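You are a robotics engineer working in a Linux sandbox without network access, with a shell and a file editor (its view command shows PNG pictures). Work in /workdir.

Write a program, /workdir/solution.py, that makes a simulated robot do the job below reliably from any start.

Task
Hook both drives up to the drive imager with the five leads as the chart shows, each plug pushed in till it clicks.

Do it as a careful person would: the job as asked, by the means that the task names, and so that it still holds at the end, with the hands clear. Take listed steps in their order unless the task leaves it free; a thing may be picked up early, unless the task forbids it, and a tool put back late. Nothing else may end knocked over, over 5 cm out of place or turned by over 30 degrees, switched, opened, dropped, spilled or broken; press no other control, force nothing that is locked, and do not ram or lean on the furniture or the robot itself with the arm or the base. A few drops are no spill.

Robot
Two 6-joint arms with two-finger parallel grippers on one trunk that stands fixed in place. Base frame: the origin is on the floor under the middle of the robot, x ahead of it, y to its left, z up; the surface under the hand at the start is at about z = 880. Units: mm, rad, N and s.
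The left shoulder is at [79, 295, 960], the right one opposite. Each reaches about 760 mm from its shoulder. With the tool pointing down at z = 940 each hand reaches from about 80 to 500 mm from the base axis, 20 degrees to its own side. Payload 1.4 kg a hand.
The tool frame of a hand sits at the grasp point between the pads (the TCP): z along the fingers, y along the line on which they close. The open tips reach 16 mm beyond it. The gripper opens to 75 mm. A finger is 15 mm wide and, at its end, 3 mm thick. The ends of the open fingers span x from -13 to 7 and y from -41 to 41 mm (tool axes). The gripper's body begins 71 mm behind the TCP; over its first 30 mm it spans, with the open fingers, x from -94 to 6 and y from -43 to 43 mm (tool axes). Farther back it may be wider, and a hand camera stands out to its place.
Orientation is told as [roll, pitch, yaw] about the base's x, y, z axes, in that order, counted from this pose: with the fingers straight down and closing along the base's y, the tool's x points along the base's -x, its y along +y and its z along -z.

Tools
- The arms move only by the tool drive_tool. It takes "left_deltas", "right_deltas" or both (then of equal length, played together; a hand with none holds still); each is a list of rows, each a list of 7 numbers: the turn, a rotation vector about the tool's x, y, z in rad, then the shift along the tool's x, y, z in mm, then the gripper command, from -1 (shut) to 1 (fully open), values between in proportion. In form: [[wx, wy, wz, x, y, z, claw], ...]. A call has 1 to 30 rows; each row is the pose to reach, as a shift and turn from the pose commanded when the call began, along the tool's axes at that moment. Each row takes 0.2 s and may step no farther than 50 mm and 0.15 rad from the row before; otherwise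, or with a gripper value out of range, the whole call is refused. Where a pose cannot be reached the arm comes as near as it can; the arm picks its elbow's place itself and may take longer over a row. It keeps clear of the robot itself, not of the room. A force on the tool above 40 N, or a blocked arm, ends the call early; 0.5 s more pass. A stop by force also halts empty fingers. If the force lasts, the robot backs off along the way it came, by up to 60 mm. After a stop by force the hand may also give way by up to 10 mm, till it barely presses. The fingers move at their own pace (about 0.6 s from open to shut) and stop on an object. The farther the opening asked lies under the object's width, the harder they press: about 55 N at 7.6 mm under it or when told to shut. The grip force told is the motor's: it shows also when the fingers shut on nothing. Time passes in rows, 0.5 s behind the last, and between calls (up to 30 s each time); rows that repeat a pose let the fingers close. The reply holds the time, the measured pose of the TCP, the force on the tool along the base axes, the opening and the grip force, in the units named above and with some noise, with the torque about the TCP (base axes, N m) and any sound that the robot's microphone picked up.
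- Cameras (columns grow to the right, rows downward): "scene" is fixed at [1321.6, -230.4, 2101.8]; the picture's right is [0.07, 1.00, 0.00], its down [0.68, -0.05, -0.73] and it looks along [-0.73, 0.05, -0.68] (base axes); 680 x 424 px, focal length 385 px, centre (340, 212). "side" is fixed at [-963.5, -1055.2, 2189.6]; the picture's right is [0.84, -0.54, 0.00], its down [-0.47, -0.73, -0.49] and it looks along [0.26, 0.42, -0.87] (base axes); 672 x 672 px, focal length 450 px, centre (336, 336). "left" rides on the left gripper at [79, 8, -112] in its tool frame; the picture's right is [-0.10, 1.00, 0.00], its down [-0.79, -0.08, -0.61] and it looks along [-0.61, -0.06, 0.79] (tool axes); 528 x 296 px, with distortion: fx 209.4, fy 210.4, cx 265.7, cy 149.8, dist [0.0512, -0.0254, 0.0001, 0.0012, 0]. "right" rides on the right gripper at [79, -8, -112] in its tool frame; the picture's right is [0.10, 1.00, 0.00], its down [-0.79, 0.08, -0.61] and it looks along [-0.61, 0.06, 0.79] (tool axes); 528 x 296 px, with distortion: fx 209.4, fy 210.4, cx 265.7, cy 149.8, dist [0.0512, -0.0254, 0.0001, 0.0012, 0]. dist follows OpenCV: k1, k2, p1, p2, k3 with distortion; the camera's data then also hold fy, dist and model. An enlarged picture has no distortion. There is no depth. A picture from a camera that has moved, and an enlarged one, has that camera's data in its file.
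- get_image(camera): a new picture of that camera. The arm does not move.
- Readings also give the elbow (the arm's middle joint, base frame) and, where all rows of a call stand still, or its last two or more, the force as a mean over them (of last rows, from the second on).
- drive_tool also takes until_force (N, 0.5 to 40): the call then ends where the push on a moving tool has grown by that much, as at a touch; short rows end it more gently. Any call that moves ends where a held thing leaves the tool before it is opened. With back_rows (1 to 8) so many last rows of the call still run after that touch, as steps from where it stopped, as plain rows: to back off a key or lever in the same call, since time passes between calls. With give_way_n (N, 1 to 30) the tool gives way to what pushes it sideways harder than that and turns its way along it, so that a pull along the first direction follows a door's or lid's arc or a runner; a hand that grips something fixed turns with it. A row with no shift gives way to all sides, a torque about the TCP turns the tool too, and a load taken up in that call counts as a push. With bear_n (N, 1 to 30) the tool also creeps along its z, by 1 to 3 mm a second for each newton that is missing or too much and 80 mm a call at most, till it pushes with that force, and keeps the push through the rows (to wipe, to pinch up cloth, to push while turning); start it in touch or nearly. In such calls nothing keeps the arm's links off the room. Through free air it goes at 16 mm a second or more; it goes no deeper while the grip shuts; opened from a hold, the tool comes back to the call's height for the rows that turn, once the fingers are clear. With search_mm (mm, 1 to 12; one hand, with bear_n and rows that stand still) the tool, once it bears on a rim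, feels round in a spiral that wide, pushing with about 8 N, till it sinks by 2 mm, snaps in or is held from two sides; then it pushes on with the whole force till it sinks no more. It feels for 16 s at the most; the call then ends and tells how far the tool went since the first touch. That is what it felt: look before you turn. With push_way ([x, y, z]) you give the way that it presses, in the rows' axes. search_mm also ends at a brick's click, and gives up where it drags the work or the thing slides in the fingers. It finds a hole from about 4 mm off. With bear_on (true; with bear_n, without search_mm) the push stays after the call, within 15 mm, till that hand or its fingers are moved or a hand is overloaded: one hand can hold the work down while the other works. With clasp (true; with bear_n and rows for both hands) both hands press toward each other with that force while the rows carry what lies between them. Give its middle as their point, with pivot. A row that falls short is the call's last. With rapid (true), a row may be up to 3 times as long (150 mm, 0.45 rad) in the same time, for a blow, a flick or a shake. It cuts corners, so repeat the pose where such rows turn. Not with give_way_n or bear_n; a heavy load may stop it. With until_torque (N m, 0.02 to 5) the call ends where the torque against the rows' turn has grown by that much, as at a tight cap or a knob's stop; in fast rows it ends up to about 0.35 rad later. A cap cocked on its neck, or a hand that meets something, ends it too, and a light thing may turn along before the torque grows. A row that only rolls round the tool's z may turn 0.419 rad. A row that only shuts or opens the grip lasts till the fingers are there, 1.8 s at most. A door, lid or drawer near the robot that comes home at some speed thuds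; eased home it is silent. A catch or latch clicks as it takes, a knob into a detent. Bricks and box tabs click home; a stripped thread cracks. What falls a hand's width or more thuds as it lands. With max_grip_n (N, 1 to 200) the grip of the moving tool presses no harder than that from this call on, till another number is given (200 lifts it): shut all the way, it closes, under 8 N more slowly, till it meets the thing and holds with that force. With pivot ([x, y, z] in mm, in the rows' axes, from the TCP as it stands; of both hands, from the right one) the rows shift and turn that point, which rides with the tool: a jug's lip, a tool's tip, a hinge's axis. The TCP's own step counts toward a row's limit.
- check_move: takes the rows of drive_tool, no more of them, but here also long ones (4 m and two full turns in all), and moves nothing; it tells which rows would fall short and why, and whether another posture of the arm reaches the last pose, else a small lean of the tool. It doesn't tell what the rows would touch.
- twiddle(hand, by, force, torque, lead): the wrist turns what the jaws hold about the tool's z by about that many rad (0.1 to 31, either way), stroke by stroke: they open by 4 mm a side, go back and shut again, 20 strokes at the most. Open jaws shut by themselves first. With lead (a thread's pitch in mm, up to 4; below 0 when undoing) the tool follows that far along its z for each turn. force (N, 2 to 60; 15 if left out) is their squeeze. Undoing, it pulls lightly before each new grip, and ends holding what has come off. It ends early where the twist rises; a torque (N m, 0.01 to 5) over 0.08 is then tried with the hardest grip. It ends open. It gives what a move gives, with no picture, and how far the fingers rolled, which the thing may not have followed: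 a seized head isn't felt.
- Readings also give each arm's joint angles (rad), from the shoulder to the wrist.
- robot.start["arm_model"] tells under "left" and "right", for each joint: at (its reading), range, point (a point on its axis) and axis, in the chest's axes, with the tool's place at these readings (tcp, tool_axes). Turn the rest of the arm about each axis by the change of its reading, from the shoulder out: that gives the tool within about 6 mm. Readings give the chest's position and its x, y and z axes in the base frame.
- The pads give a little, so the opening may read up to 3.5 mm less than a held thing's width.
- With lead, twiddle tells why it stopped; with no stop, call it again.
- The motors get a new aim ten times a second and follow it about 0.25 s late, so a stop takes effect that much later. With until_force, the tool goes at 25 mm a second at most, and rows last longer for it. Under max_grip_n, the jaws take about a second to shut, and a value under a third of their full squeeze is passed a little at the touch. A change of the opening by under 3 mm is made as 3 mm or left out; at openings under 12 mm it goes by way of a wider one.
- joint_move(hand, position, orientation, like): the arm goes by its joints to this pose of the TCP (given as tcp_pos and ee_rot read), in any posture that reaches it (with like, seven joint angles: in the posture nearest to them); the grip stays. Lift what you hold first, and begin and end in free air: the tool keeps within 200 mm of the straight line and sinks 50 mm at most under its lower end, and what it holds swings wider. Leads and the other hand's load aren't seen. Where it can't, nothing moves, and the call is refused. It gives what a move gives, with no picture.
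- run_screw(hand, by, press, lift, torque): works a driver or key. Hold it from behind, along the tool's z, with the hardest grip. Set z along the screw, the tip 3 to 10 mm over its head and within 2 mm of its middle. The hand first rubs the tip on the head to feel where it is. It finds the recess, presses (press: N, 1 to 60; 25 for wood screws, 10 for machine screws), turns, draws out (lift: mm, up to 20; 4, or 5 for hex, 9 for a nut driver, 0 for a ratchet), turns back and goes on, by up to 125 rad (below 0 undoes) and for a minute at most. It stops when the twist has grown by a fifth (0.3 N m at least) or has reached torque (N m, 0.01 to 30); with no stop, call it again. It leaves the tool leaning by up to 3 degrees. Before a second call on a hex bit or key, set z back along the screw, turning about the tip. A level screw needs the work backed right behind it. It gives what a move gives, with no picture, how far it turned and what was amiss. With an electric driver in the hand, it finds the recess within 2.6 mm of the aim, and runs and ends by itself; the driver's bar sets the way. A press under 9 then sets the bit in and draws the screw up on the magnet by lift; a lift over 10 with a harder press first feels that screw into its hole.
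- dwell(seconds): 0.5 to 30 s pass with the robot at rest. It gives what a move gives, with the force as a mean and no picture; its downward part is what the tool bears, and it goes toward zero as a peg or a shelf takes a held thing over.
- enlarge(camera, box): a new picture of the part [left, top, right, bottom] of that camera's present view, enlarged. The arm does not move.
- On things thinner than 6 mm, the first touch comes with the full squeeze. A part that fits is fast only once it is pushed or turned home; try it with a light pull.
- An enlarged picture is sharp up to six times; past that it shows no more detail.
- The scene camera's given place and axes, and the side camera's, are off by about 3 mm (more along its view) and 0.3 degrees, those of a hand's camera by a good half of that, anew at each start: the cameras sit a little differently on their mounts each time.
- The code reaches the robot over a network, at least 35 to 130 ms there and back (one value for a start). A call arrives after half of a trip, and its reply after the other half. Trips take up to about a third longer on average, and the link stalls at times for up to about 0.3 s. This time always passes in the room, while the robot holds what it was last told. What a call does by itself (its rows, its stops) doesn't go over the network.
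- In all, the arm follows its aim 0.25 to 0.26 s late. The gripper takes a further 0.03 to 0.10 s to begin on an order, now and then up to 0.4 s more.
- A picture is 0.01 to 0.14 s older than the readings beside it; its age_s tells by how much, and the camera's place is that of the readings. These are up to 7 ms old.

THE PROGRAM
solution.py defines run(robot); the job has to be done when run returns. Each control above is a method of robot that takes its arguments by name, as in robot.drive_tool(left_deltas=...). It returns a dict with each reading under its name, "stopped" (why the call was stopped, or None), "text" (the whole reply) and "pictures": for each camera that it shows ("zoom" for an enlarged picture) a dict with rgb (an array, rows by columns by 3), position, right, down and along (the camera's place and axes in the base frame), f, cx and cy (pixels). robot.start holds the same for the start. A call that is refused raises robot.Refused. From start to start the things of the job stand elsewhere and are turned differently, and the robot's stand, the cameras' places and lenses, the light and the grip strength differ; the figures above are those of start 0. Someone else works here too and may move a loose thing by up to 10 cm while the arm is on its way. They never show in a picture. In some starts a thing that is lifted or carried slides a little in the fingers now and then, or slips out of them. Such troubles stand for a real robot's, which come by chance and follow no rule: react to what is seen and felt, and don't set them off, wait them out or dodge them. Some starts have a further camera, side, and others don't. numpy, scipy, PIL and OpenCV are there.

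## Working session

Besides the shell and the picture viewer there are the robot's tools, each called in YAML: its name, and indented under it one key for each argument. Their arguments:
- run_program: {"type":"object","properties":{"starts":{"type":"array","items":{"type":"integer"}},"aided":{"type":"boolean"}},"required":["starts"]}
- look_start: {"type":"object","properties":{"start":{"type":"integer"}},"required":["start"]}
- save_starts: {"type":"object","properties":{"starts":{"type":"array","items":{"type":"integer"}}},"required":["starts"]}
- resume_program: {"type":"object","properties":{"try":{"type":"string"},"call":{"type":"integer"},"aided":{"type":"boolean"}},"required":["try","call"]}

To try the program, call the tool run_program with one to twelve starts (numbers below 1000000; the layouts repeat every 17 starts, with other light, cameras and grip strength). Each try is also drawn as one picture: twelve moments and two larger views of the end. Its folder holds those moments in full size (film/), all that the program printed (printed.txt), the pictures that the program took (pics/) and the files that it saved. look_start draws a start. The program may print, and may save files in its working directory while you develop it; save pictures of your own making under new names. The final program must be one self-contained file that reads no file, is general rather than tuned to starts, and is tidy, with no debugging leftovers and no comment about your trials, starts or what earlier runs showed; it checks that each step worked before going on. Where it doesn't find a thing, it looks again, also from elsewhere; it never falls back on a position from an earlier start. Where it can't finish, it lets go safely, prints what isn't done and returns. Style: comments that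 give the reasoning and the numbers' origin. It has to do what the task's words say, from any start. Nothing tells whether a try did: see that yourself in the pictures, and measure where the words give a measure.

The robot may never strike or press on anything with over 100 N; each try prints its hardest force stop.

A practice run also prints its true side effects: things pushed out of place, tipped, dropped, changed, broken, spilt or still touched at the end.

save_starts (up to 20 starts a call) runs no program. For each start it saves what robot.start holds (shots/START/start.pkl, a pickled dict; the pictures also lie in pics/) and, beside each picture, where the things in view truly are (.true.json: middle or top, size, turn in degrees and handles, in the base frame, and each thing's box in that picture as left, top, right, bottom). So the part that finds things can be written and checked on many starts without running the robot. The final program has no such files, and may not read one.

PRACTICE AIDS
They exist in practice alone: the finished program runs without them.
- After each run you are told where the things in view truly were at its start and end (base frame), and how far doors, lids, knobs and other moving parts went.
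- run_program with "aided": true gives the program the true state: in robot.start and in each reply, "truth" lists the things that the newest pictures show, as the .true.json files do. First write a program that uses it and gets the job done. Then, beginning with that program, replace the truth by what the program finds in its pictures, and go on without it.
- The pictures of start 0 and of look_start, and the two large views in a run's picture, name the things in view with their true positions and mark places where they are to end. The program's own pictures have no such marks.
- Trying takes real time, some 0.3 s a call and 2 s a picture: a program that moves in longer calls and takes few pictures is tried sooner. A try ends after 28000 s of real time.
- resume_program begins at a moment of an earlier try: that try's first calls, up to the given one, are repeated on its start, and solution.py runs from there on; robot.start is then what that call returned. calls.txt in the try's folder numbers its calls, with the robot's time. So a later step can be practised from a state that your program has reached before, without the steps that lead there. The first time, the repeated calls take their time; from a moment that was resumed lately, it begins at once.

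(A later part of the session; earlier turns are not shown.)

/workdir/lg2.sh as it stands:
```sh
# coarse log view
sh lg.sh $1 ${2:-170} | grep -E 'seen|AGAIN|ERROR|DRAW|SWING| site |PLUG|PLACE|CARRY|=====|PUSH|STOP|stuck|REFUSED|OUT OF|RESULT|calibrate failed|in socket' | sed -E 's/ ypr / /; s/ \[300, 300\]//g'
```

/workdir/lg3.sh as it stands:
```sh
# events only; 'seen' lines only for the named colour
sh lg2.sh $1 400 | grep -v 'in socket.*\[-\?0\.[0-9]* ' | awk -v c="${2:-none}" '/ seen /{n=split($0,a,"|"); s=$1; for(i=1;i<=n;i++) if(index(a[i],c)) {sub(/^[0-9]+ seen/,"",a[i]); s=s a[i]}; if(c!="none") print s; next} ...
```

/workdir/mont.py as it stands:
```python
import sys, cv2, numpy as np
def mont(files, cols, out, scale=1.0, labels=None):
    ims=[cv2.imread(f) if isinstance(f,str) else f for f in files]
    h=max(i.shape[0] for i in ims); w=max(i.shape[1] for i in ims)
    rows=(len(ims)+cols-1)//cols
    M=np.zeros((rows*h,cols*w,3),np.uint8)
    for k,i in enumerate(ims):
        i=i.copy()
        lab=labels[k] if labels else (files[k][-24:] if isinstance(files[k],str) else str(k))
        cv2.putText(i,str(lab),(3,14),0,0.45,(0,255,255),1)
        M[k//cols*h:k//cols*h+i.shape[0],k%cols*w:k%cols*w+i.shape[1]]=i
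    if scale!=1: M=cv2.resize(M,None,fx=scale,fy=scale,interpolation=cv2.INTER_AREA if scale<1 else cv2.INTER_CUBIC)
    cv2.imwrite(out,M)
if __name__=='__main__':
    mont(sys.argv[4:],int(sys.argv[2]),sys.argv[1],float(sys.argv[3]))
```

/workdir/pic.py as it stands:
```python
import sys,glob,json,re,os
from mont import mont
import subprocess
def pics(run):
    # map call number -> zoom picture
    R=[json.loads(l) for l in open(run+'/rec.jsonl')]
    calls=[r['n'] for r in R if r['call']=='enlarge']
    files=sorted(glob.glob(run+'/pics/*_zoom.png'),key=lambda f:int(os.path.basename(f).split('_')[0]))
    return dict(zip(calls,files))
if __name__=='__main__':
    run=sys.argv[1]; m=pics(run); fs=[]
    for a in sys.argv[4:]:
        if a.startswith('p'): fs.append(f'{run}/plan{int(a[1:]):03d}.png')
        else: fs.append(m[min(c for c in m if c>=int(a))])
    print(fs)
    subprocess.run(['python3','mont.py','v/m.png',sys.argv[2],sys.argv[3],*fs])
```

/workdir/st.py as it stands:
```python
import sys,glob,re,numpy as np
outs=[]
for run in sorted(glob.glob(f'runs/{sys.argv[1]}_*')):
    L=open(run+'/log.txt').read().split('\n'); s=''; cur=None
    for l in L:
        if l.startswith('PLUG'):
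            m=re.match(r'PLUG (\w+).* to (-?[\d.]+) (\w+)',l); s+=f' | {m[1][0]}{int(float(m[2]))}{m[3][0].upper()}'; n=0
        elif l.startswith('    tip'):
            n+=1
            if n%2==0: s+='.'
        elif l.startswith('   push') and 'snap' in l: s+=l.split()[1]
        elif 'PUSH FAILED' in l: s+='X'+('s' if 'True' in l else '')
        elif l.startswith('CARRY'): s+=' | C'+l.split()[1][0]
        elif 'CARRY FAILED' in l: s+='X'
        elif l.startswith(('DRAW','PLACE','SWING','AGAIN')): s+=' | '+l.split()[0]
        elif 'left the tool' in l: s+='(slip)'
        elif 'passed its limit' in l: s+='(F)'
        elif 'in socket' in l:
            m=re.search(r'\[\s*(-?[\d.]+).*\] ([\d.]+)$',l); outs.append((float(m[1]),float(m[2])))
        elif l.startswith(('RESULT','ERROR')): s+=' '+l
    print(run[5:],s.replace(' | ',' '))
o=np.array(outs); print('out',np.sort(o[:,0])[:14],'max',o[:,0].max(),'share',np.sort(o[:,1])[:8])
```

run_program:
  starts: [345,362,379,396,314,315,317,318,319,320,321,322]

```text
start 345: the program ran to its end; ended at 958 s after 682 calls; force stops 0; side effects: none; picture: runs/072_start345/film.png
truly, at the start (base frame, mm): red data lead middle [304.0, -79.0, 743.0]; red data plug middle [400.0, -95.0, 745.0], turned -115.0 degrees; red data plug middle [375.0, -141.0, 745.0], turned -115.0 degrees; yellow power lead middle [401.0, 318.0, 743.0]; yellow power plug middle [475.0, 380.0, 745.0], turned -67.0 degrees; yellow power plug middle [497.0, 329.0, 745.0], turned -67.0 degrees; green serial lead middle [312.0, -8.0, 768.0]; green serial plug middle [392.0, 18.0, 746.0], turned -42.0 degrees; green serial plug middle [404.0, -30.0, 749.0], turned -15.0 degrees; yellow power lead middle [630.0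, -330.0, 743.0]; yellow power plug middle [674.0, -238.0, 745.0], turned -70.0 degrees; yellow power plug middle [693.0, -291.0, 745.0], turned -70.0 degrees; blue data lead middle [336.0, 96.0, 743.0]; blue data plug middle [432.0, 105.0, 745.0], turned -101.0 degrees; blue data plug middle [421.0, 50.0, 745.0], turned -101.0 degrees
truly, at the end (base frame, mm): red data lead middle [382.0, 91.0, 761.0]; red data plug middle [466.0, 175.0, 776.0], turned -90.0 degrees; red data plug middle [466.0, 8.0, 776.0], turned -91.0 degrees; yellow power lead middle [380.0, 135.0, 771.0]; yellow power plug middle [466.0, 214.0, 776.0], turned -90.0 degrees; yellow power plug middle [466.0, 55.0, 776.0], turned -90.0 degrees; green serial lead middle [384.0, 59.0, 760.0]; green serial plug middle [466.0, 142.0, 776.0], turned -90.0 degrees; green serial plug middle [466.0, -32.0, 776.0], turned -90.0 degrees; yellow power lead middle [388.0, -173.0, 759.0]; yellow power plug middle [466.0, -80.0, 776.0], turned -89.0 degrees; yellow power plug middle [466.0, -220.0, 776.0], turned -90.0 degrees; blue data lead middle [379.0, -195.0, 758.0]; blue data plug middle [466.0, -127.0, 776.0], turned -89.0 degrees; blue data plug middle [466.0, -264.0, 776.0], turned -90.0 degrees; plug-in power module middle [320.0, 523.0, 763.0], turned -90.0 degrees
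All ten plugs are home.

start 362: the program ran to its end; ended at 1042 s after 790 calls; force stops 0; side effects: none; picture: runs/072_start362/film.png
truly, at the start (base frame, mm): red data lead middle [304.0, -79.0, 743.0]; red data plug middle [400.0, -95.0, 745.0], turned -115.0 degrees; red data plug middle [375.0, -141.0, 745.0], turned -115.0 degrees; yellow power lead middle [401.0, 318.0, 743.0]; yellow power plug middle [475.0, 380.0, 745.0], turned -67.0 degrees; yellow power plug middle [497.0, 329.0, 745.0], turned -67.0 degrees; green serial lead middle [312.0, -8.0, 768.0]; green serial plug middle [392.0, 18.0, 746.0], turned -42.0 degrees; green serial plug middle [404.0, -30.0, 749.0], turned -15.0 degrees; yellow power lead middle [630.0, -330.0, 743.0]; yellow power plug middle [674.0, -238.0, 745.0], turned -70.0 degrees; yellow power plug middle [693.0, -291.0, 745.0], turned -70.0 degrees; blue data lead middle [336.0, 96.0, 743.0]; blue data plug middle [432.0, 105.0, 745.0], turned -101.0 degrees; blue data plug middle [421.0, 50.0, 745.0], turned -101.0 degrees; plug-in power module middle [320.0, 523.0, 763.0], turned -90.0 degrees
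truly, at the end (base frame, mm): red data lead middle [382.0, 92.0, 759.0]; red data plug middle [466.0, 175.0, 776.0], turned -90.0 degrees; red data plug middle [466.0, 8.0, 776.0], turned -91.0 degrees; yellow power lead middle [380.0, 134.0, 766.0]; yellow power plug middle [466.0, 214.0, 776.0], turned -90.0 degrees; yellow power plug middle [466.0, 55.0, 776.0], turned -90.0 degrees; green serial lead middle [383.0, 54.0, 760.0]; green serial plug middle [466.0, 142.0, 776.0], turned -90.0 degrees; green serial plug middle [466.0, -32.0, 776.0], turned -90.0 degrees; yellow power lead middle [403.0, -151.0, 767.0]; yellow power plug middle [466.0, -80.0, 776.0], turned -90.0 degrees; yellow power plug middle [466.0, -220.0, 776.0], turned -91.0 degrees; blue data lead middle [379.0, -194.0, 759.0]; blue data plug middle [466.0, -128.0, 776.0], turned -88.0 degrees; blue data plug middle [466.0, -264.0, 776.0], turned -91.0 degrees; plug-in power module middle [320.0, 523.0, 763.0], turned -90.0 degrees
All ten plugs are home.

start 379: the program ran to its end; ended at 827 s after 608 calls; force stops 0; side effects: none; picture: runs/072_start379/film.png
truly, at the start (base frame, mm): red data lead middle [304.0, -79.0, 743.0]; red data plug middle [400.0, -95.0, 745.0], turned -115.0 degrees; red data plug middle [375.0, -141.0, 745.0], turned -115.0 degrees; yellow power lead middle [401.0, 318.0, 743.0]; yellow power plug middle [475.0, 380.0, 745.0], turned -67.0 degrees; yellow power plug middle [497.0, 329.0, 745.0], turned -67.0 degrees; green serial lead middle [312.0, -8.0, 768.0]; green serial plug middle [392.0, 18.0, 746.0], turned -42.0 degrees; green serial plug middle [404.0, -30.0, 749.0], turned -15.0 degrees; yellow power lead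 middle [630.0, -330.0, 743.0]; yellow power plug middle [674.0, -238.0, 745.0], turned -70.0 degrees; yellow power plug middle [693.0, -291.0, 745.0], turned -70.0 degrees; blue data lead middle [336.0, 96.0, 743.0]; blue data plug middle [432.0, 105.0, 745.0], turned -101.0 degrees; blue data plug middle [421.0, 50.0, 745.0], turned -101.0 degrees; plug-in power module middle [320.0, 523.0, 763.0], turned -90.0 degrees
truly, at the end (base frame, mm): red data lead middle [382.0, 92.0, 758.0]; red data plug middle [466.0, 175.0, 776.0], turned -90.0 degrees; red data plug middle [466.0, 8.0, 776.0], turned -91.0 degrees; yellow power lead middle [382.0, 134.0, 759.0]; yellow power plug middle [466.0, 214.0, 776.0], turned -90.0 degrees; yellow power plug middle [466.0, 55.0, 776.0], turned -90.0 degrees; green serial lead middle [385.0, 56.0, 758.0]; green serial plug middle [466.0, 142.0, 776.0], turned -90.0 degrees; green serial plug middle [466.0, -32.0, 776.0], turned -91.0 degrees; yellow power lead middle [388.0, -174.0, 759.0]; yellow power plug middle [466.0, -80.0, 776.0], turned -90.0 degrees; yellow power plug middle [466.0, -220.0, 776.0], turned -90.0 degrees; blue data lead middle [379.0, -194.0, 759.0]; blue data plug middle [466.0, -128.0, 776.0], turned -89.0 degrees; blue data plug middle [466.0, -264.0, 776.0], turned -90.0 degrees; plug-in power module middle [320.0, 523.0, 763.0], turned -90.0 degrees
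All ten plugs are home.

start 396: the program ran to its end; ended at 1069 s after 764 calls; force stops 0; side effects: none; picture: runs/072_start396/film.png
truly, at the start (base frame, mm): red data lead middle [304.0, -79.0, 743.0]; red data plug middle [400.0, -95.0, 745.0], turned -115.0 degrees; red data plug middle [375.0, -141.0, 745.0], turned -115.0 degrees; yellow power lead middle [401.0, 318.0, 743.0]; yellow power plug middle [475.0, 380.0, 745.0], turned -67.0 degrees; yellow power plug middle [497.0, 329.0, 745.0], turned -67.0 degrees; green serial lead middle [312.0, -8.0, 768.0]; green serial plug middle [392.0, 18.0, 746.0], turned -42.0 degrees; green serial plug middle [404.0, -30.0, 749.0], turned -15.0 degrees; yellow power lead middle [630.0, -330.0, 743.0]; yellow power plug middle [674.0, -238.0, 745.0], turned -70.0 degrees; yellow power plug middle [693.0, -291.0, 745.0], turned -70.0 degrees; blue data lead middle [336.0, 96.0, 743.0]; blue data plug middle [432.0, 105.0, 745.0], turned -101.0 degrees; blue data plug middle [421.0, 50.0, 745.0], turned -101.0 degrees; plug-in power module middle [320.0, 523.0, 763.0], turned -90.0 degrees
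truly, at the end (base frame, mm): red data lead middle [382.0, 91.0, 758.0]; red data plug middle [466.0, 175.0, 776.0], turned -90.0 degrees; red data plug middle [466.0, 8.0, 776.0], turned -91.0 degrees; yellow power lead middle [381.0, 134.0, 758.0]; yellow power plug middle [466.0, 214.0, 776.0], turned -90.0 degrees; yellow power plug middle [465.0, 55.0, 775.0], turned -91.0 degrees; green serial lead middle [384.0, 54.0, 760.0]; green serial plug middle [466.0, 142.0, 776.0], turned -90.0 degrees; green serial plug middle [466.0, -32.0, 776.0], turned -90.0 degrees; yellow power lead middle [388.0, -173.0, 759.0]; yellow power plug middle [466.0, -80.0, 776.0], turned -90.0 degrees; yellow power plug middle [466.0, -220.0, 776.0], turned -90.0 degrees; blue data lead middle [379.0, -195.0, 758.0]; blue data plug middle [466.0, -127.0, 776.0], turned -90.0 degrees; blue data plug middle [466.0, -264.0, 776.0], turned -90.0 degrees; plug-in power module middle [320.0, 523.0, 763.0], turned -90.0 degrees
All ten plugs are home.

start 314: the program ran to its end; ended at 852 s after 618 calls; force stops 0; side effects: none; picture: runs/072_start314/film.png
truly, at the start (base frame, mm): red data lead middle [285.0, -96.0, 743.0]; red data plug middle [380.0, -84.0, 745.0], turned -100.0 degrees; red data plug middle [371.0, -139.0, 745.0], turned -100.0 degrees; yellow power lead middle [393.0, 377.0, 743.0]; yellow power plug middle [465.0, 442.0, 745.0], turned -65.0 degrees; yellow power plug middle [489.0, 391.0, 745.0], turned -65.0 degrees; green serial lead middle [309.0, 32.0, 743.0]; green serial plug middle [403.0, 49.0, 745.0], turned -96.0 degrees; green serial plug middle [397.0, -6.0, 745.0], turned -96.0 degrees; yellow power lead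 middle [495.0, -385.0, 743.0]; yellow power plug middle [565.0, -318.0, 745.0], turned -63.0 degrees; yellow power plug middle [590.0, -367.0, 745.0], turned -63.0 degrees; blue data lead middle [297.0, 144.0, 743.0]; blue data plug middle [392.0, 158.0, 745.0], turned -99.0 degrees; blue data plug middle [384.0, 103.0, 745.0], turned -99.0 degrees
truly, at the end (base frame, mm): red data lead middle [383.0, 141.0, 758.0]; red data plug middle [466.0, 224.0, 776.0], turned -89.0 degrees; red data plug middle [466.0, 58.0, 776.0], turned -91.0 degrees; yellow power lead middle [382.0, 184.0, 758.0]; yellow power plug middle [466.0, 264.0, 776.0], turned -90.0 degrees; yellow power plug middle [466.0, 105.0, 776.0], turned -90.0 degrees; green serial lead middle [384.0, 104.0, 758.0]; green serial plug middle [466.0, 191.0, 776.0], turned -89.0 degrees; green serial plug middle [466.0, 18.0, 776.0], turned -90.0 degrees; yellow power lead middle [380.0, -106.0, 760.0]; yellow power plug middle [466.0, -30.0, 776.0], turned -89.0 degrees; yellow power plug middle [466.0, -170.0, 776.0], turned -91.0 degrees; blue data lead middle [379.0, -144.0, 759.0]; blue data plug middle [466.0, -77.0, 776.0], turned -90.0 degrees; blue data plug middle [466.0, -214.0, 776.0], turned -90.0 degrees; plug-in power module middle [320.0, 573.0, 763.0], turned -90.0 degrees
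All ten plugs are home.

start 315: the program ran to its end; ended at 957 s after 671 calls; force stops 0; side effects: none; picture: runs/072_start315/film.png
truly, at the start (base frame, mm): red data lead middle [260.0, -65.0, 743.0]; red data plug middle [355.0, -46.0, 745.0], turned -96.0 degrees; red data plug middle [350.0, -101.0, 745.0], turned -95.0 degrees; yellow power lead middle [386.0, 374.0, 743.0]; yellow power plug middle [470.0, 421.0, 745.0], turned -78.0 degrees; yellow power plug middle [482.0, 367.0, 745.0], turned -78.0 degrees; green serial lead middle [341.0, 2.0, 743.0]; green serial plug middle [430.0, 31.0, 745.0], turned -84.0 degrees; green serial plug middle [436.0, -24.0, 745.0], turned -84.0 degrees; yellow power lead middle [409.0, -343.0, 743.0]; yellow power plug middle [501.0, -313.0, 745.0], turned -89.0 degrees; yellow power plug middle [502.0, -369.0, 745.0], turned -89.0 degrees; blue data lead middle [322.0, 135.0, 743.0]; blue data plug middle [418.0, 139.0, 745.0], turned -104.0 degrees; blue data plug middle [405.0, 85.0, 745.0], turned -104.0 degrees; laser printer cord middle [584.0, -616.0, 937.0]
truly, at the end (base frame, mm): red data lead middle [381.0, 141.0, 766.0]; red data plug middle [466.0, 58.0, 776.0], turned 89.0 degrees; red data plug middle [466.0, 224.0, 776.0], turned 91.0 degrees; yellow power lead middle [380.0, 188.0, 764.0]; yellow power plug middle [465.0, 264.0, 776.0], turned -90.0 degrees; yellow power plug middle [465.0, 105.0, 775.0], turned -91.0 degrees; green serial lead middle [383.0, 108.0, 760.0]; green serial plug middle [466.0, 192.0, 776.0], turned -89.0 degrees; green serial plug middle [466.0, 18.0, 776.0], turned -91.0 degrees; yellow power lead middle [379.0, -100.0, 758.0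]; yellow power plug middle [466.0, -30.0, 776.0], turned -90.0 degrees; yellow power plug middle [466.0, -170.0, 775.0], turned -91.0 degrees; blue data lead middle [378.0, -145.0, 759.0]; blue data plug middle [466.0, -77.0, 776.0], turned -90.0 degrees; blue data plug middle [466.0, -214.0, 776.0], turned -90.0 degrees; plug-in power module middle [320.0, 573.0, 763.0], turned -90.0 degrees
All ten plugs are home.

start 317: the program ran to its end; ended at 602 s after 449 calls; force stops 0; side effects: none; picture: runs/072_start317/film.png
truly, at the start (base frame, mm): red data lead middle [347.0, -117.0, 743.0]; red data plug middle [426.0, -62.0, 745.0], turned -73.0 degrees; red data plug middle [443.0, -116.0, 745.0], turned -73.0 degrees; yellow power lead middle [453.0, 338.0, 743.0]; yellow power plug middle [525.0, 402.0, 745.0], turned -65.0 degrees; yellow power plug middle [548.0, 351.0, 745.0], turned -65.0 degrees; green serial lead middle [324.0, 62.0, 743.0]; green serial plug middle [416.0, 34.0, 745.0], turned -124.0 degrees; green serial plug middle [385.0, -12.0, 745.0], turned -123.0 degrees; yellow power lead middle [488.0, -351.0, 743.0]; yellow power plug middle [569.0, -298.0, 745.0], turned -73.0 degrees; yellow power plug middle [585.0, -351.0, 745.0], turned -73.0 degrees; blue data lead middle [293.0, 80.0, 744.0]; blue data plug middle [358.0, 151.0, 745.0], turned -58.0 degrees; blue data plug middle [387.0, 104.0, 746.0], turned -60.0 degrees; laser printer cord middle [584.0, -616.0, 937.0]
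truly, at the end (base frame, mm): red data lead middle [382.0, 141.0, 758.0]; red data plug middle [466.0, 225.0, 776.0], turned -89.0 degrees; red data plug middle [466.0, 58.0, 776.0], turned -91.0 degrees; yellow power lead middle [382.0, 183.0, 758.0]; yellow power plug middle [466.0, 264.0, 775.0], turned -90.0 degrees; yellow power plug middle [466.0, 105.0, 776.0], turned -90.0 degrees; green serial lead middle [384.0, 104.0, 758.0]; green serial plug middle [466.0, 192.0, 776.0], turned -90.0 degrees; green serial plug middle [466.0, 18.0, 776.0], turned -90.0 degrees; yellow power lead middle [379.0, -101.0, 760.0]; yellow power plug middle [466.0, -30.0, 776.0], turned -90.0 degrees; yellow power plug middle [466.0, -170.0, 776.0], turned -90.0 degrees; blue data lead middle [378.0, -144.0, 761.0]; blue data plug middle [466.0, -77.0, 776.0], turned -90.0 degrees; blue data plug middle [466.0, -214.0, 776.0], turned -92.0 degrees; plug-in power module middle [320.0, 573.0, 763.0], turned -90.0 degrees
All ten plugs are home.

start 318: the program ran to its end; ended at 653 s after 446 calls; force stops 1, the hardest at 40 N; side effects: none; picture: runs/072_start318/film.png
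truly, at the start (base frame, mm): red data lead middle [321.0, -119.0, 743.0]; red data plug middle [393.0, -54.0, 745.0], turned -65.0 degrees; red data plug middle [417.0, -105.0, 745.0], turned -65.0 degrees; yellow power lead middle [580.0, 410.0, 743.0]; yellow power plug middle [674.0, 390.0, 745.0], turned -119.0 degrees; yellow power plug middle [647.0, 341.0, 745.0], turned -119.0 degrees; green serial lead middle [339.0, 31.0, 743.0]; green serial plug middle [434.0, 43.0, 745.0], turned -99.0 degrees; green serial plug middle [425.0, -12.0, 745.0], turned -99.0 degrees; yellow power lead middle [361.0, -298.0, 743.0]; yellow power plug middle [439.0, -241.0, 745.0], turned -70.0 degrees; yellow power plug middle [458.0, -293.0, 745.0], turned -70.0 degrees; blue data lead middle [308.0, 128.0, 743.0]; blue data plug middle [395.0, 170.0, 745.0], turned -81.0 degrees; blue data plug middle [404.0, 114.0, 745.0], turned -81.0 degrees; laser printer plug middle [630.0, -533.0, 1000.0], turned 0.0 degrees
truly, at the end (base frame, mm): red data lead middle [382.0, 141.0, 761.0]; red data plug middle [466.0, 225.0, 776.0], turned -89.0 degrees; red data plug middle [466.0, 58.0, 776.0], turned -91.0 degrees; yellow power lead middle [380.0, 184.0, 762.0]; yellow power plug middle [466.0, 264.0, 776.0], turned -90.0 degrees; yellow power plug middle [466.0, 105.0, 776.0], turned -90.0 degrees; green serial lead middle [383.0, 104.0, 759.0]; green serial plug middle [466.0, 192.0, 776.0], turned -90.0 degrees; green serial plug middle [466.0, 18.0, 776.0], turned -90.0 degrees; yellow power lead middle [379.0, -101.0, 758.0]; yellow power plug middle [466.0, -30.0, 776.0], turned -90.0 degrees; yellow power plug middle [466.0, -170.0, 776.0], turned -90.0 degrees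; blue data lead middle [379.0, -144.0, 759.0]; blue data plug middle [466.0, -77.0, 776.0], turned -90.0 degrees; blue data plug middle [466.0, -214.0, 776.0], turned -90.0 degrees; plug-in power module middle [320.0, 573.0, 763.0], turned -90.0 degrees
All ten plugs are home.

start 319: the program ran to its end; ended at 634 s after 480 calls; force stops 0; side effects: none; picture: runs/072_start319/film.png
truly, at the start (base frame, mm): red data lead middle [316.0, -176.0, 743.0]; red data plug middle [409.0, -153.0, 745.0], turned -93.0 degrees; red data plug middle [406.0, -209.0, 745.0], turned -93.0 degrees; yellow power lead middle [631.0, 270.0, 743.0]; yellow power plug middle [713.0, 238.0, 745.0], turned -113.0 degrees; yellow power plug middle [691.0, 187.0, 745.0], turned -113.0 degrees; green serial lead middle [297.0, -45.0, 743.0]; green serial plug middle [393.0, -33.0, 745.0], turned -99.0 degrees; green serial plug middle [383.0, -88.0, 745.0], turned -100.0 degrees; yellow power lead middle [411.0, -402.0, 743.0]; yellow power plug middle [496.0, -357.0, 745.0], turned -79.0 degrees; yellow power plug middle [507.0, -412.0, 745.0], turned -79.0 degrees; blue data lead middle [338.0, 34.0, 743.0]; blue data plug middle [431.0, 60.0, 745.0], turned -90.0 degrees; blue data plug middle [430.0, 4.0, 745.0], turned -91.0 degrees
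truly, at the end (base frame, mm): red data lead middle [382.0, 91.0, 761.0]; red data plug middle [466.0, 175.0, 776.0], turned -89.0 degrees; red data plug middle [466.0, 8.0, 776.0], turned -91.0 degrees; yellow power lead middle [384.0, 148.0, 762.0]; yellow power plug middle [466.0, 214.0, 776.0], turned -91.0 degrees; yellow power plug middle [466.0, 55.0, 776.0], turned -90.0 degrees; green serial lead middle [383.0, 54.0, 760.0]; green serial plug middle [466.0, 142.0, 776.0], turned -90.0 degrees; green serial plug middle [466.0, -32.0, 776.0], turned -90.0 degrees; yellow power lead middle [380.0, -151.0, 758.0]; yellow power plug middle [466.0, -80.0, 776.0], turned -90.0 degrees; yellow power plug middle [466.0, -220.0, 776.0], turned -90.0 degrees; blue data lead middle [378.0, -195.0, 759.0]; blue data plug middle [466.0, -127.0, 776.0], turned -90.0 degrees; blue data plug middle [466.0, -264.0, 775.0], turned -90.0 degrees; plug-in power module middle [320.0, 523.0, 763.0], turned -90.0 degrees
All ten plugs are home.

start 320: the program ran to its end; ended at 719 s after 490 calls; force stops 0; side effects: none; picture: runs/072_start320/film.png
truly, at the start (base frame, mm): red data lead middle [303.0, -152.0, 743.0]; red data plug middle [394.0, -120.0, 745.0], turned -87.0 degrees; red data plug middle [396.0, -176.0, 745.0], turned -87.0 degrees; yellow power lead middle [534.0, 341.0, 743.0]; yellow power plug middle [621.0, 383.0, 745.0], turned -81.0 degrees; yellow power plug middle [630.0, 328.0, 745.0], turned -81.0 degrees; green serial lead middle [347.0, -21.0, 743.0]; green serial plug middle [440.0, 3.0, 745.0], turned -92.0 degrees; green serial plug middle [438.0, -53.0, 745.0], turned -92.0 degrees; yellow power lead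 middle [484.0, -412.0, 743.0]; yellow power plug middle [577.0, -387.0, 745.0], turned -92.0 degrees; yellow power plug middle [575.0, -443.0, 745.0], turned -92.0 degrees; blue data lead middle [348.0, 123.0, 743.0]; blue data plug middle [439.0, 153.0, 745.0], turned -88.0 degrees; blue data plug middle [441.0, 97.0, 745.0], turned -88.0 degrees; plug-in power module middle [320.0, 523.0, 763.0], turned -90.0 degrees
truly, at the end (base frame, mm): red data lead middle [383.0, 91.0, 758.0]; red data plug middle [466.0, 175.0, 776.0], turned -90.0 degrees; red data plug middle [466.0, 8.0, 776.0], turned -91.0 degrees; yellow power lead middle [380.0, 134.0, 762.0]; yellow power plug middle [466.0, 214.0, 776.0], turned -90.0 degrees; yellow power plug middle [466.0, 55.0, 776.0], turned -90.0 degrees; green serial lead middle [385.0, 56.0, 758.0]; green serial plug middle [466.0, 142.0, 776.0], turned -90.0 degrees; green serial plug middle [466.0, -32.0, 775.0], turned -91.0 degrees; yellow power lead middle [379.0, -151.0, 758.0]; yellow power plug middle [466.0, -80.0, 775.0], turned -90.0 degrees; yellow power plug middle [466.0, -220.0, 776.0], turned -90.0 degrees; blue data lead middle [378.0, -194.0, 759.0]; blue data plug middle [466.0, -127.0, 776.0], turned -90.0 degrees; blue data plug middle [466.0, -264.0, 776.0], turned -91.0 degrees; plug-in power module middle [320.0, 523.0, 763.0], turned -90.0 degrees
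All ten plugs are home.

start 321: the program ran to its end; ended at 1426 s after 979 calls; force stops 0; side effects: none; picture: runs/072_start321/film.png
truly, at the start (base frame, mm): red data lead middle [289.0, 91.0, 744.0]; red data plug middle [384.0, 114.0, 746.0], turned -93.0 degrees; red data plug middle [378.0, 58.0, 745.0], turned -92.0 degrees; yellow power lead middle [615.0, 457.0, 743.0]; yellow power plug middle [708.0, 482.0, 745.0], turned -92.0 degrees; yellow power plug middle [707.0, 426.0, 745.0], turned -92.0 degrees; green serial lead middle [355.0, 107.0, 743.0]; green serial plug middle [440.0, 151.0, 745.0], turned -79.0 degrees; green serial plug middle [451.0, 96.0, 745.0], turned -79.0 degrees; yellow power lead middle [438.0, -264.0, 743.0]; yellow power plug middle [527.0, -226.0, 745.0], turned -83.0 degrees; yellow power plug middle [533.0, -281.0, 745.0], turned -83.0 degrees; blue data lead middle [391.0, 277.0, 743.0]; blue data plug middle [477.0, 321.0, 745.0], turned -79.0 degrees; blue data plug middle [487.0, 266.0, 745.0], turned -79.0 degrees; plug-in power module middle [370.0, 673.0, 763.0], turned -90.0 degrees
truly, at the end (base frame, mm): red data lead middle [433.0, 244.0, 760.0]; red data plug middle [516.0, 325.0, 776.0], turned -90.0 degrees; red data plug middle [516.0, 158.0, 776.0], turned -91.0 degrees; yellow power lead middle [431.0, 284.0, 761.0]; yellow power plug middle [516.0, 364.0, 775.0], turned -90.0 degrees; yellow power plug middle [516.0, 205.0, 776.0], turned -90.0 degrees; green serial lead middle [434.0, 205.0, 758.0]; green serial plug middle [516.0, 292.0, 776.0], turned -90.0 degrees; green serial plug middle [516.0, 118.0, 776.0], turned -90.0 degrees; yellow power lead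 middle [444.0, -4.0, 772.0]; yellow power plug middle [516.0, -70.0, 776.0], turned -91.0 degrees; yellow power plug middle [516.0, 69.0, 776.0], turned -89.0 degrees; blue data lead middle [427.0, -50.0, 768.0]; blue data plug middle [516.0, -114.0, 776.0], turned 89.0 degrees; blue data plug middle [516.0, 23.0, 775.0], turned 90.0 degrees
All ten plugs are home.

start 322: the program ran to its end; ended at 777 s after 558 calls; force stops 0; side effects: none; picture: runs/072_start322/film.png
truly, at the start (base frame, mm): red data lead middle [252.0, -16.0, 743.0]; red data plug middle [346.0, 6.0, 745.0], turned -94.0 degrees; red data plug middle [343.0, -50.0, 745.0], turned -94.0 degrees; yellow power lead middle [352.0, 465.0, 743.0]; yellow power plug middle [449.0, 471.0, 745.0], turned -104.0 degrees; yellow power plug middle [436.0, 416.0, 745.0], turned -103.0 degrees; green serial lead middle [339.0, 67.0, 743.0]; green serial plug middle [435.0, 94.0, 745.0], turned -95.0 degrees; green serial plug middle [431.0, 38.0, 745.0], turned -95.0 degrees; yellow power lead middle [392.0, -338.0, 743.0]; yellow power plug middle [457.0, -267.0, 745.0], turned -59.0 degrees; yellow power plug middle [486.0, -314.0, 745.0], turned -59.0 degrees; blue data lead middle [236.0, 94.0, 742.0]; blue data plug middle [327.0, 122.0, 745.0], turned -90.0 degrees; blue data plug middle [329.0, 66.0, 746.0], turned -91.0 degrees
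truly, at the end (base frame, mm): red data lead middle [382.0, 189.0, 761.0]; red data plug middle [466.0, 275.0, 776.0], turned -89.0 degrees; red data plug middle [466.0, 109.0, 776.0], turned -91.0 degrees; yellow power lead middle [381.0, 234.0, 761.0]; yellow power plug middle [466.0, 314.0, 776.0], turned -90.0 degrees; yellow power plug middle [466.0, 155.0, 776.0], turned -90.0 degrees; green serial lead middle [383.0, 152.0, 760.0]; green serial plug middle [466.0, 242.0, 776.0], turned -90.0 degrees; green serial plug middle [466.0, 68.0, 776.0], turned -90.0 degrees; yellow power lead middle [380.0, -47.0, 758.0]; yellow power plug middle [466.0, 20.0, 776.0], turned -90.0 degrees; yellow power plug middle [466.0, -120.0, 776.0], turned -90.0 degrees; blue data lead middle [378.0, -94.0, 767.0]; blue data plug middle [466.0, -164.0, 776.0], turned 90.0 degrees; blue data plug middle [466.0, -27.0, 776.0], turned 91.0 degrees; laser printer cord middle [584.0, -566.0, 937.0]
All ten plugs are home.
```

```bash
cd /workdir; cp -r src src_072; python3 st.py 072; sh lg3.sh runs/072_start321 none 140 | head -90
```

```text
072_start314  Cb g177L.26 g3L..26 Cr r43L..18 r210L.18 Cy y90L.32 y249L.32 Cy y-45R..26 PLACE PLACE SWING SWING y-185R.32 b-92R..18 b-229R.18 RESULT []
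072_start315  Cr Cb Cr g177L.26 g3L..38 r43L.26 r210L.18 Cy y90L.26 y249L.Xs SWING SWING DRAW DRAW DRAW DRAW DRAW y249L.26 Cy y-45R.26 y-185R.32 b-92R.26 b-229R.18 RESULT []
072_start317  Cb g177L.26 g3R.18 Cy Cr r43L.26 r210L.18 y90L.32 y249L.26 Cy y-45R.26 y-185R..26 b-92R.18 b-229R.18 RESULT []
072_start318  Cr Cy Cb g177L.26 g3L.32 r43L.18 r210L.26 Cy y90L.26 y249L.(F)32 y-185R.32 y-45R.26 b-92R.26 b-229R.26 RESULT []
072_start319  Cb g177L..26 g3R..26 Cr r43L..26 r210L.26 Cy y90L.26 y249L...26 Cy y-45R.26 y-185R.26 b-92R.26 b-229R.18 RESULT []
072_start320  Cb g3R.26 SWING g177L.26 Cr r43L..18 r210L..18 Cy y90L.32 y249L.26 Cy y-45R.26 y-185R.26 b-92R.18 b-229R.26 RESULT []
072_start321  Cr CbX CbX CbX CbX Cb Cr g3L.32 g177L.26 r43L.18 r210L.18 Cy y90L.32 y249L.32 CyX CyX CyX Cy y-45R..32 DRAW Cy(slip)X Cy b-92R b-92R Cb b-92R.18 b-229R.26 y-45L.26 DRAW DRAW PLACE y-185L.32 RESULT []
072_start322  Cb g177L.32 g3L.32 Cr Cr r43L.26 r210L.26 Cy y90L.32 y249L.26 Cy Cy Cb y-45R.32 y-185R.32 b-92R.18 b-229R.26 RESULT []
072_start345  Cb Cy CgX Cy CgX Cr g177L g177L CgX g3L g3L Cg g3L..26 g177L.32 r43L..18 r210L.18 y90L.32 y249L.26 Cy y-45R...38 y-185R.26 b-92R..26 b-229R..26 RESULT []
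072_start362  Cb Cy CgX Cr g177L g177L Cg g3L..26 g177L.26 r43L.18 r210L.18 y90L.26 y249L.26 b-92R.26 b-229R..18 Cy Cy Cy Cy y-185R.......32 PLACE PLACE DRAW y-45R.32 RESULT []
072_start379  Cb CgX CgX Cy Cg Cr g3L..26 g177L.32 r43L.18 r210L..18 y90L.32 y249L.32 Cy Cy y-185R....32 y-45R.32 b-92R.18 b-229R.18 RESULT []
072_start396  Cb Cy CrX Cr g177L g177L CgX g177L g177L CgX g177L g177L Cg g3L.18 g177L.32 r43L.18 r210L.18 y90L.26 y249L.26 Cy y-45R.26 y-185R.26 b-92R..18 b-229R...18 RESULT []
out [-6.9 -6.7 -6.7 -6.6 -6.6 -6.5 -6.2 -5.4 -1.4 -1.1 -1.1 -1.  -0.9 -0.8] max 3.9 share [0.06 0.12 0.13 0.14 0.14 0.14 0.15 0.15]
===== ('source serial', 'imager source serial')
CARRY red [-147 -28] by left at [-255 14] longer 210 to 294 cost 288 345
CARRY blue [-46 178] by right at [-194 142] longer 150 to -270 cost 189 232
 CARRY FAILED
CARRY blue [-46 177] by right at [-193 141] longer 150 to -270 cost 290 341
 CARRY FAILED
CARRY blue [-46 178] by right at [-194 142] longer 150 to -270 cost 419 465
 CARRY FAILED
CARRY blue [-46 177] by right at [-193 137] longer 150 to -270 cost 548 587
 CARRY FAILED
CARRY blue [-46 178] by right at [-147 115] longer 210 to -270 cost 554 599
CARRY red [-85 235] by left at [-171 344] longer 150 to 264 cost 60 99
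PLUG green [-77 -17 5] [9 0. -2] to 3 left tilt 0
STOP (left hand): the arm was blocked
PLUG green [-68 58 5] [25 -0 2] to 177 left tilt 0
===== ('source data', 'imager source data')
PLUG red [-79 219 5] [-5 -0 -0.] to 43 left tilt 0
PLUG red [-83 223 5] [51 -0 0] to 210 left tilt 0
===== ('source power', 'imager source power')
CARRY yellow [181 340] by left at [27 342] longer 150 to 294 cost 0 33
PLUG yellow [-78 245 5] [-8 -0 0] to 90 left tilt 0
STOP (left hand): the arm was blocked
PLUG yellow [-71 281 5] [58 -1 1] to 249 left tilt 0
STOP (left hand): the arm was blocked
===== ('imager target power', 'target power')
CARRY yellow [3 -368] by right at [-142 -362] longer 174 to -114 cost 46 59
 CARRY FAILED
CARRY yellow [2 -369] by right at [-143 -363] longer 174 to -114 cost 166 179
 CARRY FAILED
CARRY yellow [3 -368] by right at [-142 -361] longer 174 to -114 cost 286 299
 CARRY FAILED
CARRY yellow [3 -368] by right at [-109 -348] longer 210 to -114 cost 288 304
PLUG yellow [-158 -23 4] [69 0 -4] to -45 right tilt 0
DRAW yellow left [-77 -85] 66 [-115 -108 26.] [-137 0. 180.]
NO DRAW 0
NO PLACE [-30 -53 5] [32 -0. -3] 0
NO DRAW 0
===== ('imager target data', 'target data')
CARRY yellow [-30 -54] by left at [-164 -68] longer 150 to 330 cost 0 369
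STOP (left hand): the held thing left the tool
 CARRY FAILED
CARRY yellow [-65 -3] by left at [-126 -130] longer 174 to 330 cost 46 417
PLUG blue [-115 -278 5] [-26. -1 -0] to -92 right tilt 0
PLUG blue [-115 -278 5] [-26 -1 -2.] to -92 right tilt 0
CARRY blue [-104 -300] by right at [-227 -336] longer 162 to -282 cost 72 100
PLUG blue [-95 -217 5] [16 -3 -0] to -92 right tilt 0
PLUG blue [-71 -225 5] [-52. 0 -2] to -229 right tilt 0
===== ('source serial', 'imager source serial')
===== ('source data', 'imager source data')
===== ('source power', 'imager source power')
===== ('imager target power', 'target power')
PLUG yellow [-69 368 4] [8 6 -0] to -45 left tilt 0
DRAW yellow right [-99 -59] 66 [-137 -36 26.] [113 0. 180.]
DRAW yellow left [-114 -68] 54 [-143 -33 26.] [-105. 0. -180.]
PLACE yellow [-173 -105 7.] [-140 -13 2.] to [-170. -195. 5] ypr [-51 0. 0.] left [0, False] 0
calibrate failed
PLUG yellow [-165 -195 5] [-97 -1 -2] to -185 left tilt 0
===== ('imager target data', 'target data')
RESULT []
```

```bash
cd /workdir; grep -h -A6 "^CARRY" runs/072_start321/log.txt | grep -v -e "cal fit" -e RESYNC -e "^--" -e " short" | tr -s ' ' | cut -c1-130 | head -70
```

```text
CARRY red [-147.95 -28.59] by left at [-255.67 14.28] longer 210.0 lean 0.0 to 294.0 cost 288 345
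 cord offset [1. 3. 8.] slope 0 0.85
 cord offset [1. 3. 8.] slope 0 0.86
CARRY blue [-46.51 178.17] by right at [-194.9 142.56] longer 150.0 lean 0.59 to -270.0 cost 189 232
 cord offset [ 2. 14. 16.] slope 1 0.73
58 laid right [-182.4 139.1 145.9] [ 70.6 -38.4 -4.7] cmd-read [-0.6 0. -2.3] dq [ -1 11 -17 13 -6 -2] F [ 0. 1.2 -0.6] M [ 0.01 0
 CARRY FAILED
CARRY blue [-46.45 177.35] by right at [-193.72 141.35] longer 150.0 lean 0.56 to -270.0 cost 290 341
 cord offset [-2. 8. 16.] slope 1 0.69
76 laid right [-192.9 137.7 148.7] [ 66.6 -37.4 -1.8] cmd-read [-1.5 0.7 -2.8] dq [ 1 8 -6 3 -5 -2] F [-3.1 -6.4 -1.3] M [ 0.03 -0
 CARRY FAILED
CARRY blue [-46.47 178.13] by right at [-194.54 142.41] longer 150.0 lean 0.57 to -270.0 cost 419 465
 cord offset [ 1. 10. 24.] slope 1 0.68
94 laid right [-193.4 139.7 147.8] [ 70.2 -37.4 -3.9] cmd-read [-2.6 -0.2 -2.8] dq [ 3 3 1 4 -2 -2] F [1.8 3.4 0.3] M [-0.02 -0.01
 CARRY FAILED
CARRY blue [-46.44 177.56] by right at [-193.77 137.5 ] longer 150.0 lean 0.55 to -270.0 cost 548 587
 cord offset [-2. 6. 16.] slope -1.6 0.74
112 laid right [-194.4 134.6 148.7] [ 78.8 -35.4 -9. ] cmd-read [-1.4 1.1 -3. ] dq [ 2 4 3 -5 -4 -2] F [-2.2 -3.5 -0.5] M [ 0.05 -
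 CARRY FAILED
CARRY blue [-46.61 178.2 ] by right at [-147.69 115.41] longer 210.0 lean 0.56 to -270.0 cost 554 599
 cord offset [14. -0. 16.] slope 0 0.63
 cord offset [ 1. -1. 0.] slope 0 0.63
CARRY red [-85.29 235.73] by left at [-171.04 344.69] longer 150.0 lean 0.0 to 264.0 cost 60 99
 cord offset [0. 0. 0.] slope 0 0.82
 cord offset [0. 0. 0.] slope 0 0.83
CARRY yellow [181.23 340.48] by left at [ 27.77 342.35] longer 150.0 lean 0.0 to 294.0 cost 0 33
 cord offset [-1. 0. 0.] slope 0 0.77
 cord offset [-1. 0. 0.] slope 0 0.82
CARRY yellow [ 3.24 -368.7 ] by right at [-142.58 -362.13] longer 174.0 lean 0.0 to -114.0 cost 46 59
 cord offset [ 1. -4. 0.] slope 0 0.36
391 laid right [-144.7 -362.2 145.9] [48.5 0. -0.2] cmd-read [3. 0.9 0.2] dq [ 0 12 -17 7 -3 -7] F [-0.4 0.7 -0.1] M [-0.02 -0.02 
 CARRY FAILED
CARRY yellow [ 2.72 -369.64] by right at [-143.07 -363.05] longer 174.0 lean 0.0 to -114.0 cost 166 179
 cord offset [ 2. -3. 0.] slope 0 0.37
409 laid right [-145.6 -362.3 144.4] [44.8 0.1 0.1] cmd-read [3.7 0.2 1.7] dq [ -2 8 -19 8 0 -3] F [-4. -0.9 0.3] M [-0.04 -0.01 -
 CARRY FAILED
CARRY yellow [ 3.81 -368.59] by right at [-142.42 -361.7 ] longer 174.0 lean 0.0 to -114.0 cost 286 299
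 cord offset [ 1. -4. 0.] slope 0 0.34
427 laid right [-145.3 -361.8 145.5] [48.5 0.3 0. ] cmd-read [3.1 0.7 0.3] dq [ 0 8 -13 2 -2 -6] F [-0.6 0.7 0.1] M [-0.04 -0.02 -
 CARRY FAILED
CARRY yellow [ 3.68 -368.42] by right at [-109.88 -348.22] longer 210.0 lean 0.0 to -114.0 cost 288 304
 cord offset [ 0. -1. 0.] slope 0 0.42
 cord offset [-1. -2. 0.] slope 0 0.62
CARRY yellow [-30.45 -54.39] by left at [-164.22 -68.73] longer 150.0 lean 0.0 to 330.0 cost 0 369
 cord offset [-1. 0. 0.] slope 0 0.79
 cord offset [-1. 0. 0.] slope 0 0.81
CARRY yellow [-65.59 -3.75] by left at [-126.9 -130.46] longer 174.0 lean 0.0 to 330.0 cost 46 417
 cord offset [-14. 8. 16.] slope 0 0.87
 cord offset [-13. 10. 24.] slope 0 0.87
607 down left [-141.7 -121.2 27.5] [-95.7 0.1 0. ] cmd-read [-0.5 -0.1 -3.2] dq [ 1 3 7 -11 -1 0] F [-0.5 0.3 0.5] M [ 0.02 0.03 -
CARRY blue [-104.79 -300.69] by right at [-227.1 -336.46] longer 162.0 lean 0.0 to -282.0 cost 72 100
 cord offset [-6. 20. 56.] slope -0.5 0.91
 cord offset [-7. 20. 48.] slope -0.5 0.85
714 down right [-233.3 -316. 52.8] [-6. -0. -0.] cmd-read [ 1. -1.9 -0.8] dq [ -7 3 0 -3 -1 -10] F [ 1. -0.4 1. ] M [ 0.05 -0.03 0
```

```bash
cd /workdir; f=runs/072_start321/log.txt; n=$(grep -n "PLUG yellow \[-158" $f | head -1 | cut -d: -f1); m=$(grep -n "PLUG blue" $f | head -1 | cut -d: -f1); sed -n "$((n-3)),${m}p" $f | grep -v -e "cal fit" -e RESYNC -e "in hand" -e " short" | tr -s ' ' | cut -c1-200
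```

```text
473 seen blue (-92,-325,-16 ROLL86) (-114,-282,-26 ROLL59) [84, 84] | yellow (-158,-23,69) (-106,-28,77) [300, 300]
PLUG yellow [-158.3 -23.4 4.9] ypr [69.6 0.2 -4.6] to -45 right tilt 0.62
 hover [-156.9 -24.2 6.3] ypr [71.5 -0.2 0.3] 0.992
479 down right [-160.4 -29.3 16.6] [ 71.5 -35.9 -0.1] cmd-read [-0.5 -0.8 -4. ] dq [-1 8 3 -9 -1 -2] F [-0.4 -0.1 0.5] M [-0.01 0.02 0.03] w 34.2 0.6 
480 shut right [-161.4 -28.9 16.3] [ 71.4 -36. 0.2] cmd-read [ 0.5 -1.2 -3.7] dq [-1 8 1 -6 3 -3] F [-0.6 -0.8 3. ] M [-0.04 0.06 -0.02] w 23.1 58.2 
 tip [-14.1 1.1 6.3] ypr [-0.3 -0.5 -0.1] miss [1.51 1.06] aim [0. 0.7] tcp [484.5 75.3 798.2]
 tip [2. 0.5 3.1] ypr [-0.2 -0.8 -0.1] miss [0.49 3.55] aim [0. 0.7] tcp [502.2 73.4 795.7]
 tip [-13. 1.2 3.3] ypr [-0.3 -0.5 0.1] miss [ 1.78 -1.68] aim [-0.34 -1.78] tcp [485.9 75.2 794.9]
 tip [ 3.2 0. -0.6] ypr [ 0.2 -0.3 0.1] miss [-0.06 0.29] aim [-0.34 -1.78] tcp [503. 72.8 792.3]
 push 18 None 4.3 [-1.2 2.5 -0.6]
 push 26 None 7.2 [1.4 4.1 0.1]
 push 32 snap 10.4 [ 4.9 7. -2.3]
 push 18 None 10.0 [ 1.6 3.2 -1.7]
 PUSH OK
507 seen blue (-93,-327,-15 ROLL-86) (-115,-283,-23 ROLL-89) [78, 78] | yellow (-54,0,73) [300]
DRAW yellow left [-77.44 -85.65] 66.0 [-115.3 -108.1 26. ] ypr [-137.6 0. 180. ]
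 cord offset [0. 0. 0.] slope 0 0.79
 cord offset [0. 0. 0.] slope 0 0.8
517 down left [-74.6 -85.6 16.8] [42.3 -0.3 -0.7] cmd-read [ -3.4 0.5 -13.3] dq [ 2 25 7 -18 -2 2] F [-0.2 1.1 5.4] M [ 0.11 -0.05 -0.02] w 21.6 0.4 
518 shut left [-77.6 -84.1 16. ] [42.5 -0.2 0.1] cmd-read [ -0.4 -0.9 -12.6] dq [ 1 22 8 -32 -3 -1] F [-0.8 2. 4.1] M [ 0.06 -0.04 0.03] w 3.1 13.2 
528 seen blue (-93,-326,-15 ROLL-86) (-115,-283,-22 ROLL-87) [78, 78] | yellow (-30,-53,32) (-38,-54,52 ROLL43) [6, 6]
NO DRAW 0
NO PLACE [-30.3 -53.6 5.3] ypr [32.3 -0. -3.3] 0
NO DRAW 0
===== ('imager target data', 'target data')
540 seen blue (-92,-326,-16 ROLL86) (-116,-282,-26 ROLL57) [84, 84] | yellow (-29,-52,32) [300]
545 seen blue (-92,-326,-16 ROLL86) (-116,-282,-26 ROLL57) [84, 84] | yellow (-29,-52,32) [300]
555 seen blue (-115,-278,-26) (-93,-323,-15 ROLL-84) [156, 138] | yellow (-30,-54,32) [300]
CARRY yellow [-30.45 -54.39] by left at [-164.22 -68.73] longer 150.0 lean 0.0 to 330.0 cost 0 369
 cord offset [-1. 0. 0.] slope 0 0.79
 cord offset [-1. 0. 0.] slope 0 0.81
566 down left [-164.7 -70.5 16.4] [-96.4 -0. 0.4] cmd-read [ -2.3 0.7 -11.2] dq [ 1 22 11 -27 -4 -3] F [-0.7 0. 5.2] M [-0.05 0.04 -0.01] w 21.8 0.2 
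567 shut left [-165.5 -70.5 16.4] [-96.5 0.1 0.3] cmd-read [ -1.5 0.7 -11.2] dq [ -1 22 11 -29 -4 -2] F [-0.1 0.9 4.2] M [-0.03 0.04 -0.03] w 3.1 12.9 
STOP stopped in row 22 (left hand): the held thing left the tool; the commanded pose is now the measured one
570 laid left [-50.4 162. 261.1] [-90.4 -1.5 12.5] cmd-read [0. 0.1 0. ] dq [0 0 0 0 0 0] F [0.6 0.2 1.2] M [ 0.01 -0.02 -0.01] w 0.0 44.4 
 CARRY FAILED
583 seen blue (-92,-326,-16 ROLL86) (-114,-282,-26 ROLL57) [84, 84] | yellow (-64,-2,75) [300]
588 seen blue (-92,-326,-16 ROLL86) (-114,-282,-26 ROLL57) [84, 84] | yellow (-64,-2,75) [300]
598 seen blue (-116,-278,-25) (-93,-322,-15 ROLL-84) [156, 132] | yellow (-65,-3,75) [138]
CARRY yellow [-65.59 -3.75] by left at [-126.9 -130.46] longer 174.0 lean 0.0 to 330.0 cost 46 417
 cord offset [-14. 8. 16.] slope 0 0.87
 cord offset [-13. 10. 24.] slope 0 0.87
607 down left [-141.7 -121.2 27.5] [-95.7 0.1 0. ] cmd-read [-0.5 -0.1 -3.2] dq [ 1 3 7 -11 -1 0] F [-0.5 0.3 0.5] M [ 0.02 0.03 -0.01] w 22.3 0.1 
608 shut left [-141.8 -121. 25.2] [-95.7 0.1 0.1] cmd-read [-0.4 -0.3 -0.9] dq [ 0 2 0 -1 -2 -1] F [-0.3 0.3 0.2] M [0.02 0. 0.02] w 3.4 14.5 
612 laid left [-218. 337.5 24.3] [-90.1 0.2 0.6] cmd-read [-4. 0.4 -3.2] dq [-6 9 6 -4 1 -5] F [ 0.2 -0.4 1. ] M [-0.03 0.01 0. ] w 3.4 14.6 
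 strands 1 uneven 24.0 over the edge 0
615 laid left [-218.3 337.8 24.3] [-90.1 0.3 0.6] cmd-read [-3.7 0.1 -3.2] dq [-6 9 5 -2 0 -5] F [1.2 0.3 1.1] M [-0.03 0. 0.02] w 3.4 14.5 
 strands 2 uneven 24.0 over the edge 0
629 seen blue (-92,-326,-16 ROLL85) (-115,-282,-26 ROLL59) [84, 84] | yellow (-70,369,8) (-73,295,-28) [300, 300]
634 seen blue (-92,-326,-16 ROLL85) (-115,-282,-26 ROLL59) [84, 84] | yellow (-70,369,8) (-73,295,-28) [300, 300]
644 seen blue (-115,-278,-26) (-93,-323,-16 ROLL-86) [150, 138] | yellow (-70,369,8) (-73,295,-28) [300, 300]
PLUG blue [-115.5 -278.9 5.7] ypr [-26. -1.3 -0.7] to -92 right tilt 0.5
```

```bash
cd /workdir; sed -n '50,58p;384,391p' runs/072_start321/calls.txt | cut -c1-80 | tr '\n' ';'; python3 pic.py runs/072_start321 2 1.1 55 109 388 424
```

```text
50 85.0 s enlarge;51 85.2 s enlarge;52 86.6 s drive_tool;53 86.7 s enlarge;54 98.0 s drive_tool;55 98.0 s check_move;56 98.1 s check_move;57 102.2 s drive_tool;58 102.3 s enlarge;384 573.6 s enlarge;385 573.8 s enlarge;386 575.2 s drive_tool;387 575.3 s enlarge;388 579.6 s check_move;389 579.6 s check_move;390 581.8 s drive_tool;391 581.9 s enlarge;['runs/072_start321/pics/071_zoom.png', 'runs/072_start321/pics/134_zoom.png', 'runs/072_start321/pics/433_zoom.png', 'runs/072_start321/pics/470_zoom.png']
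```

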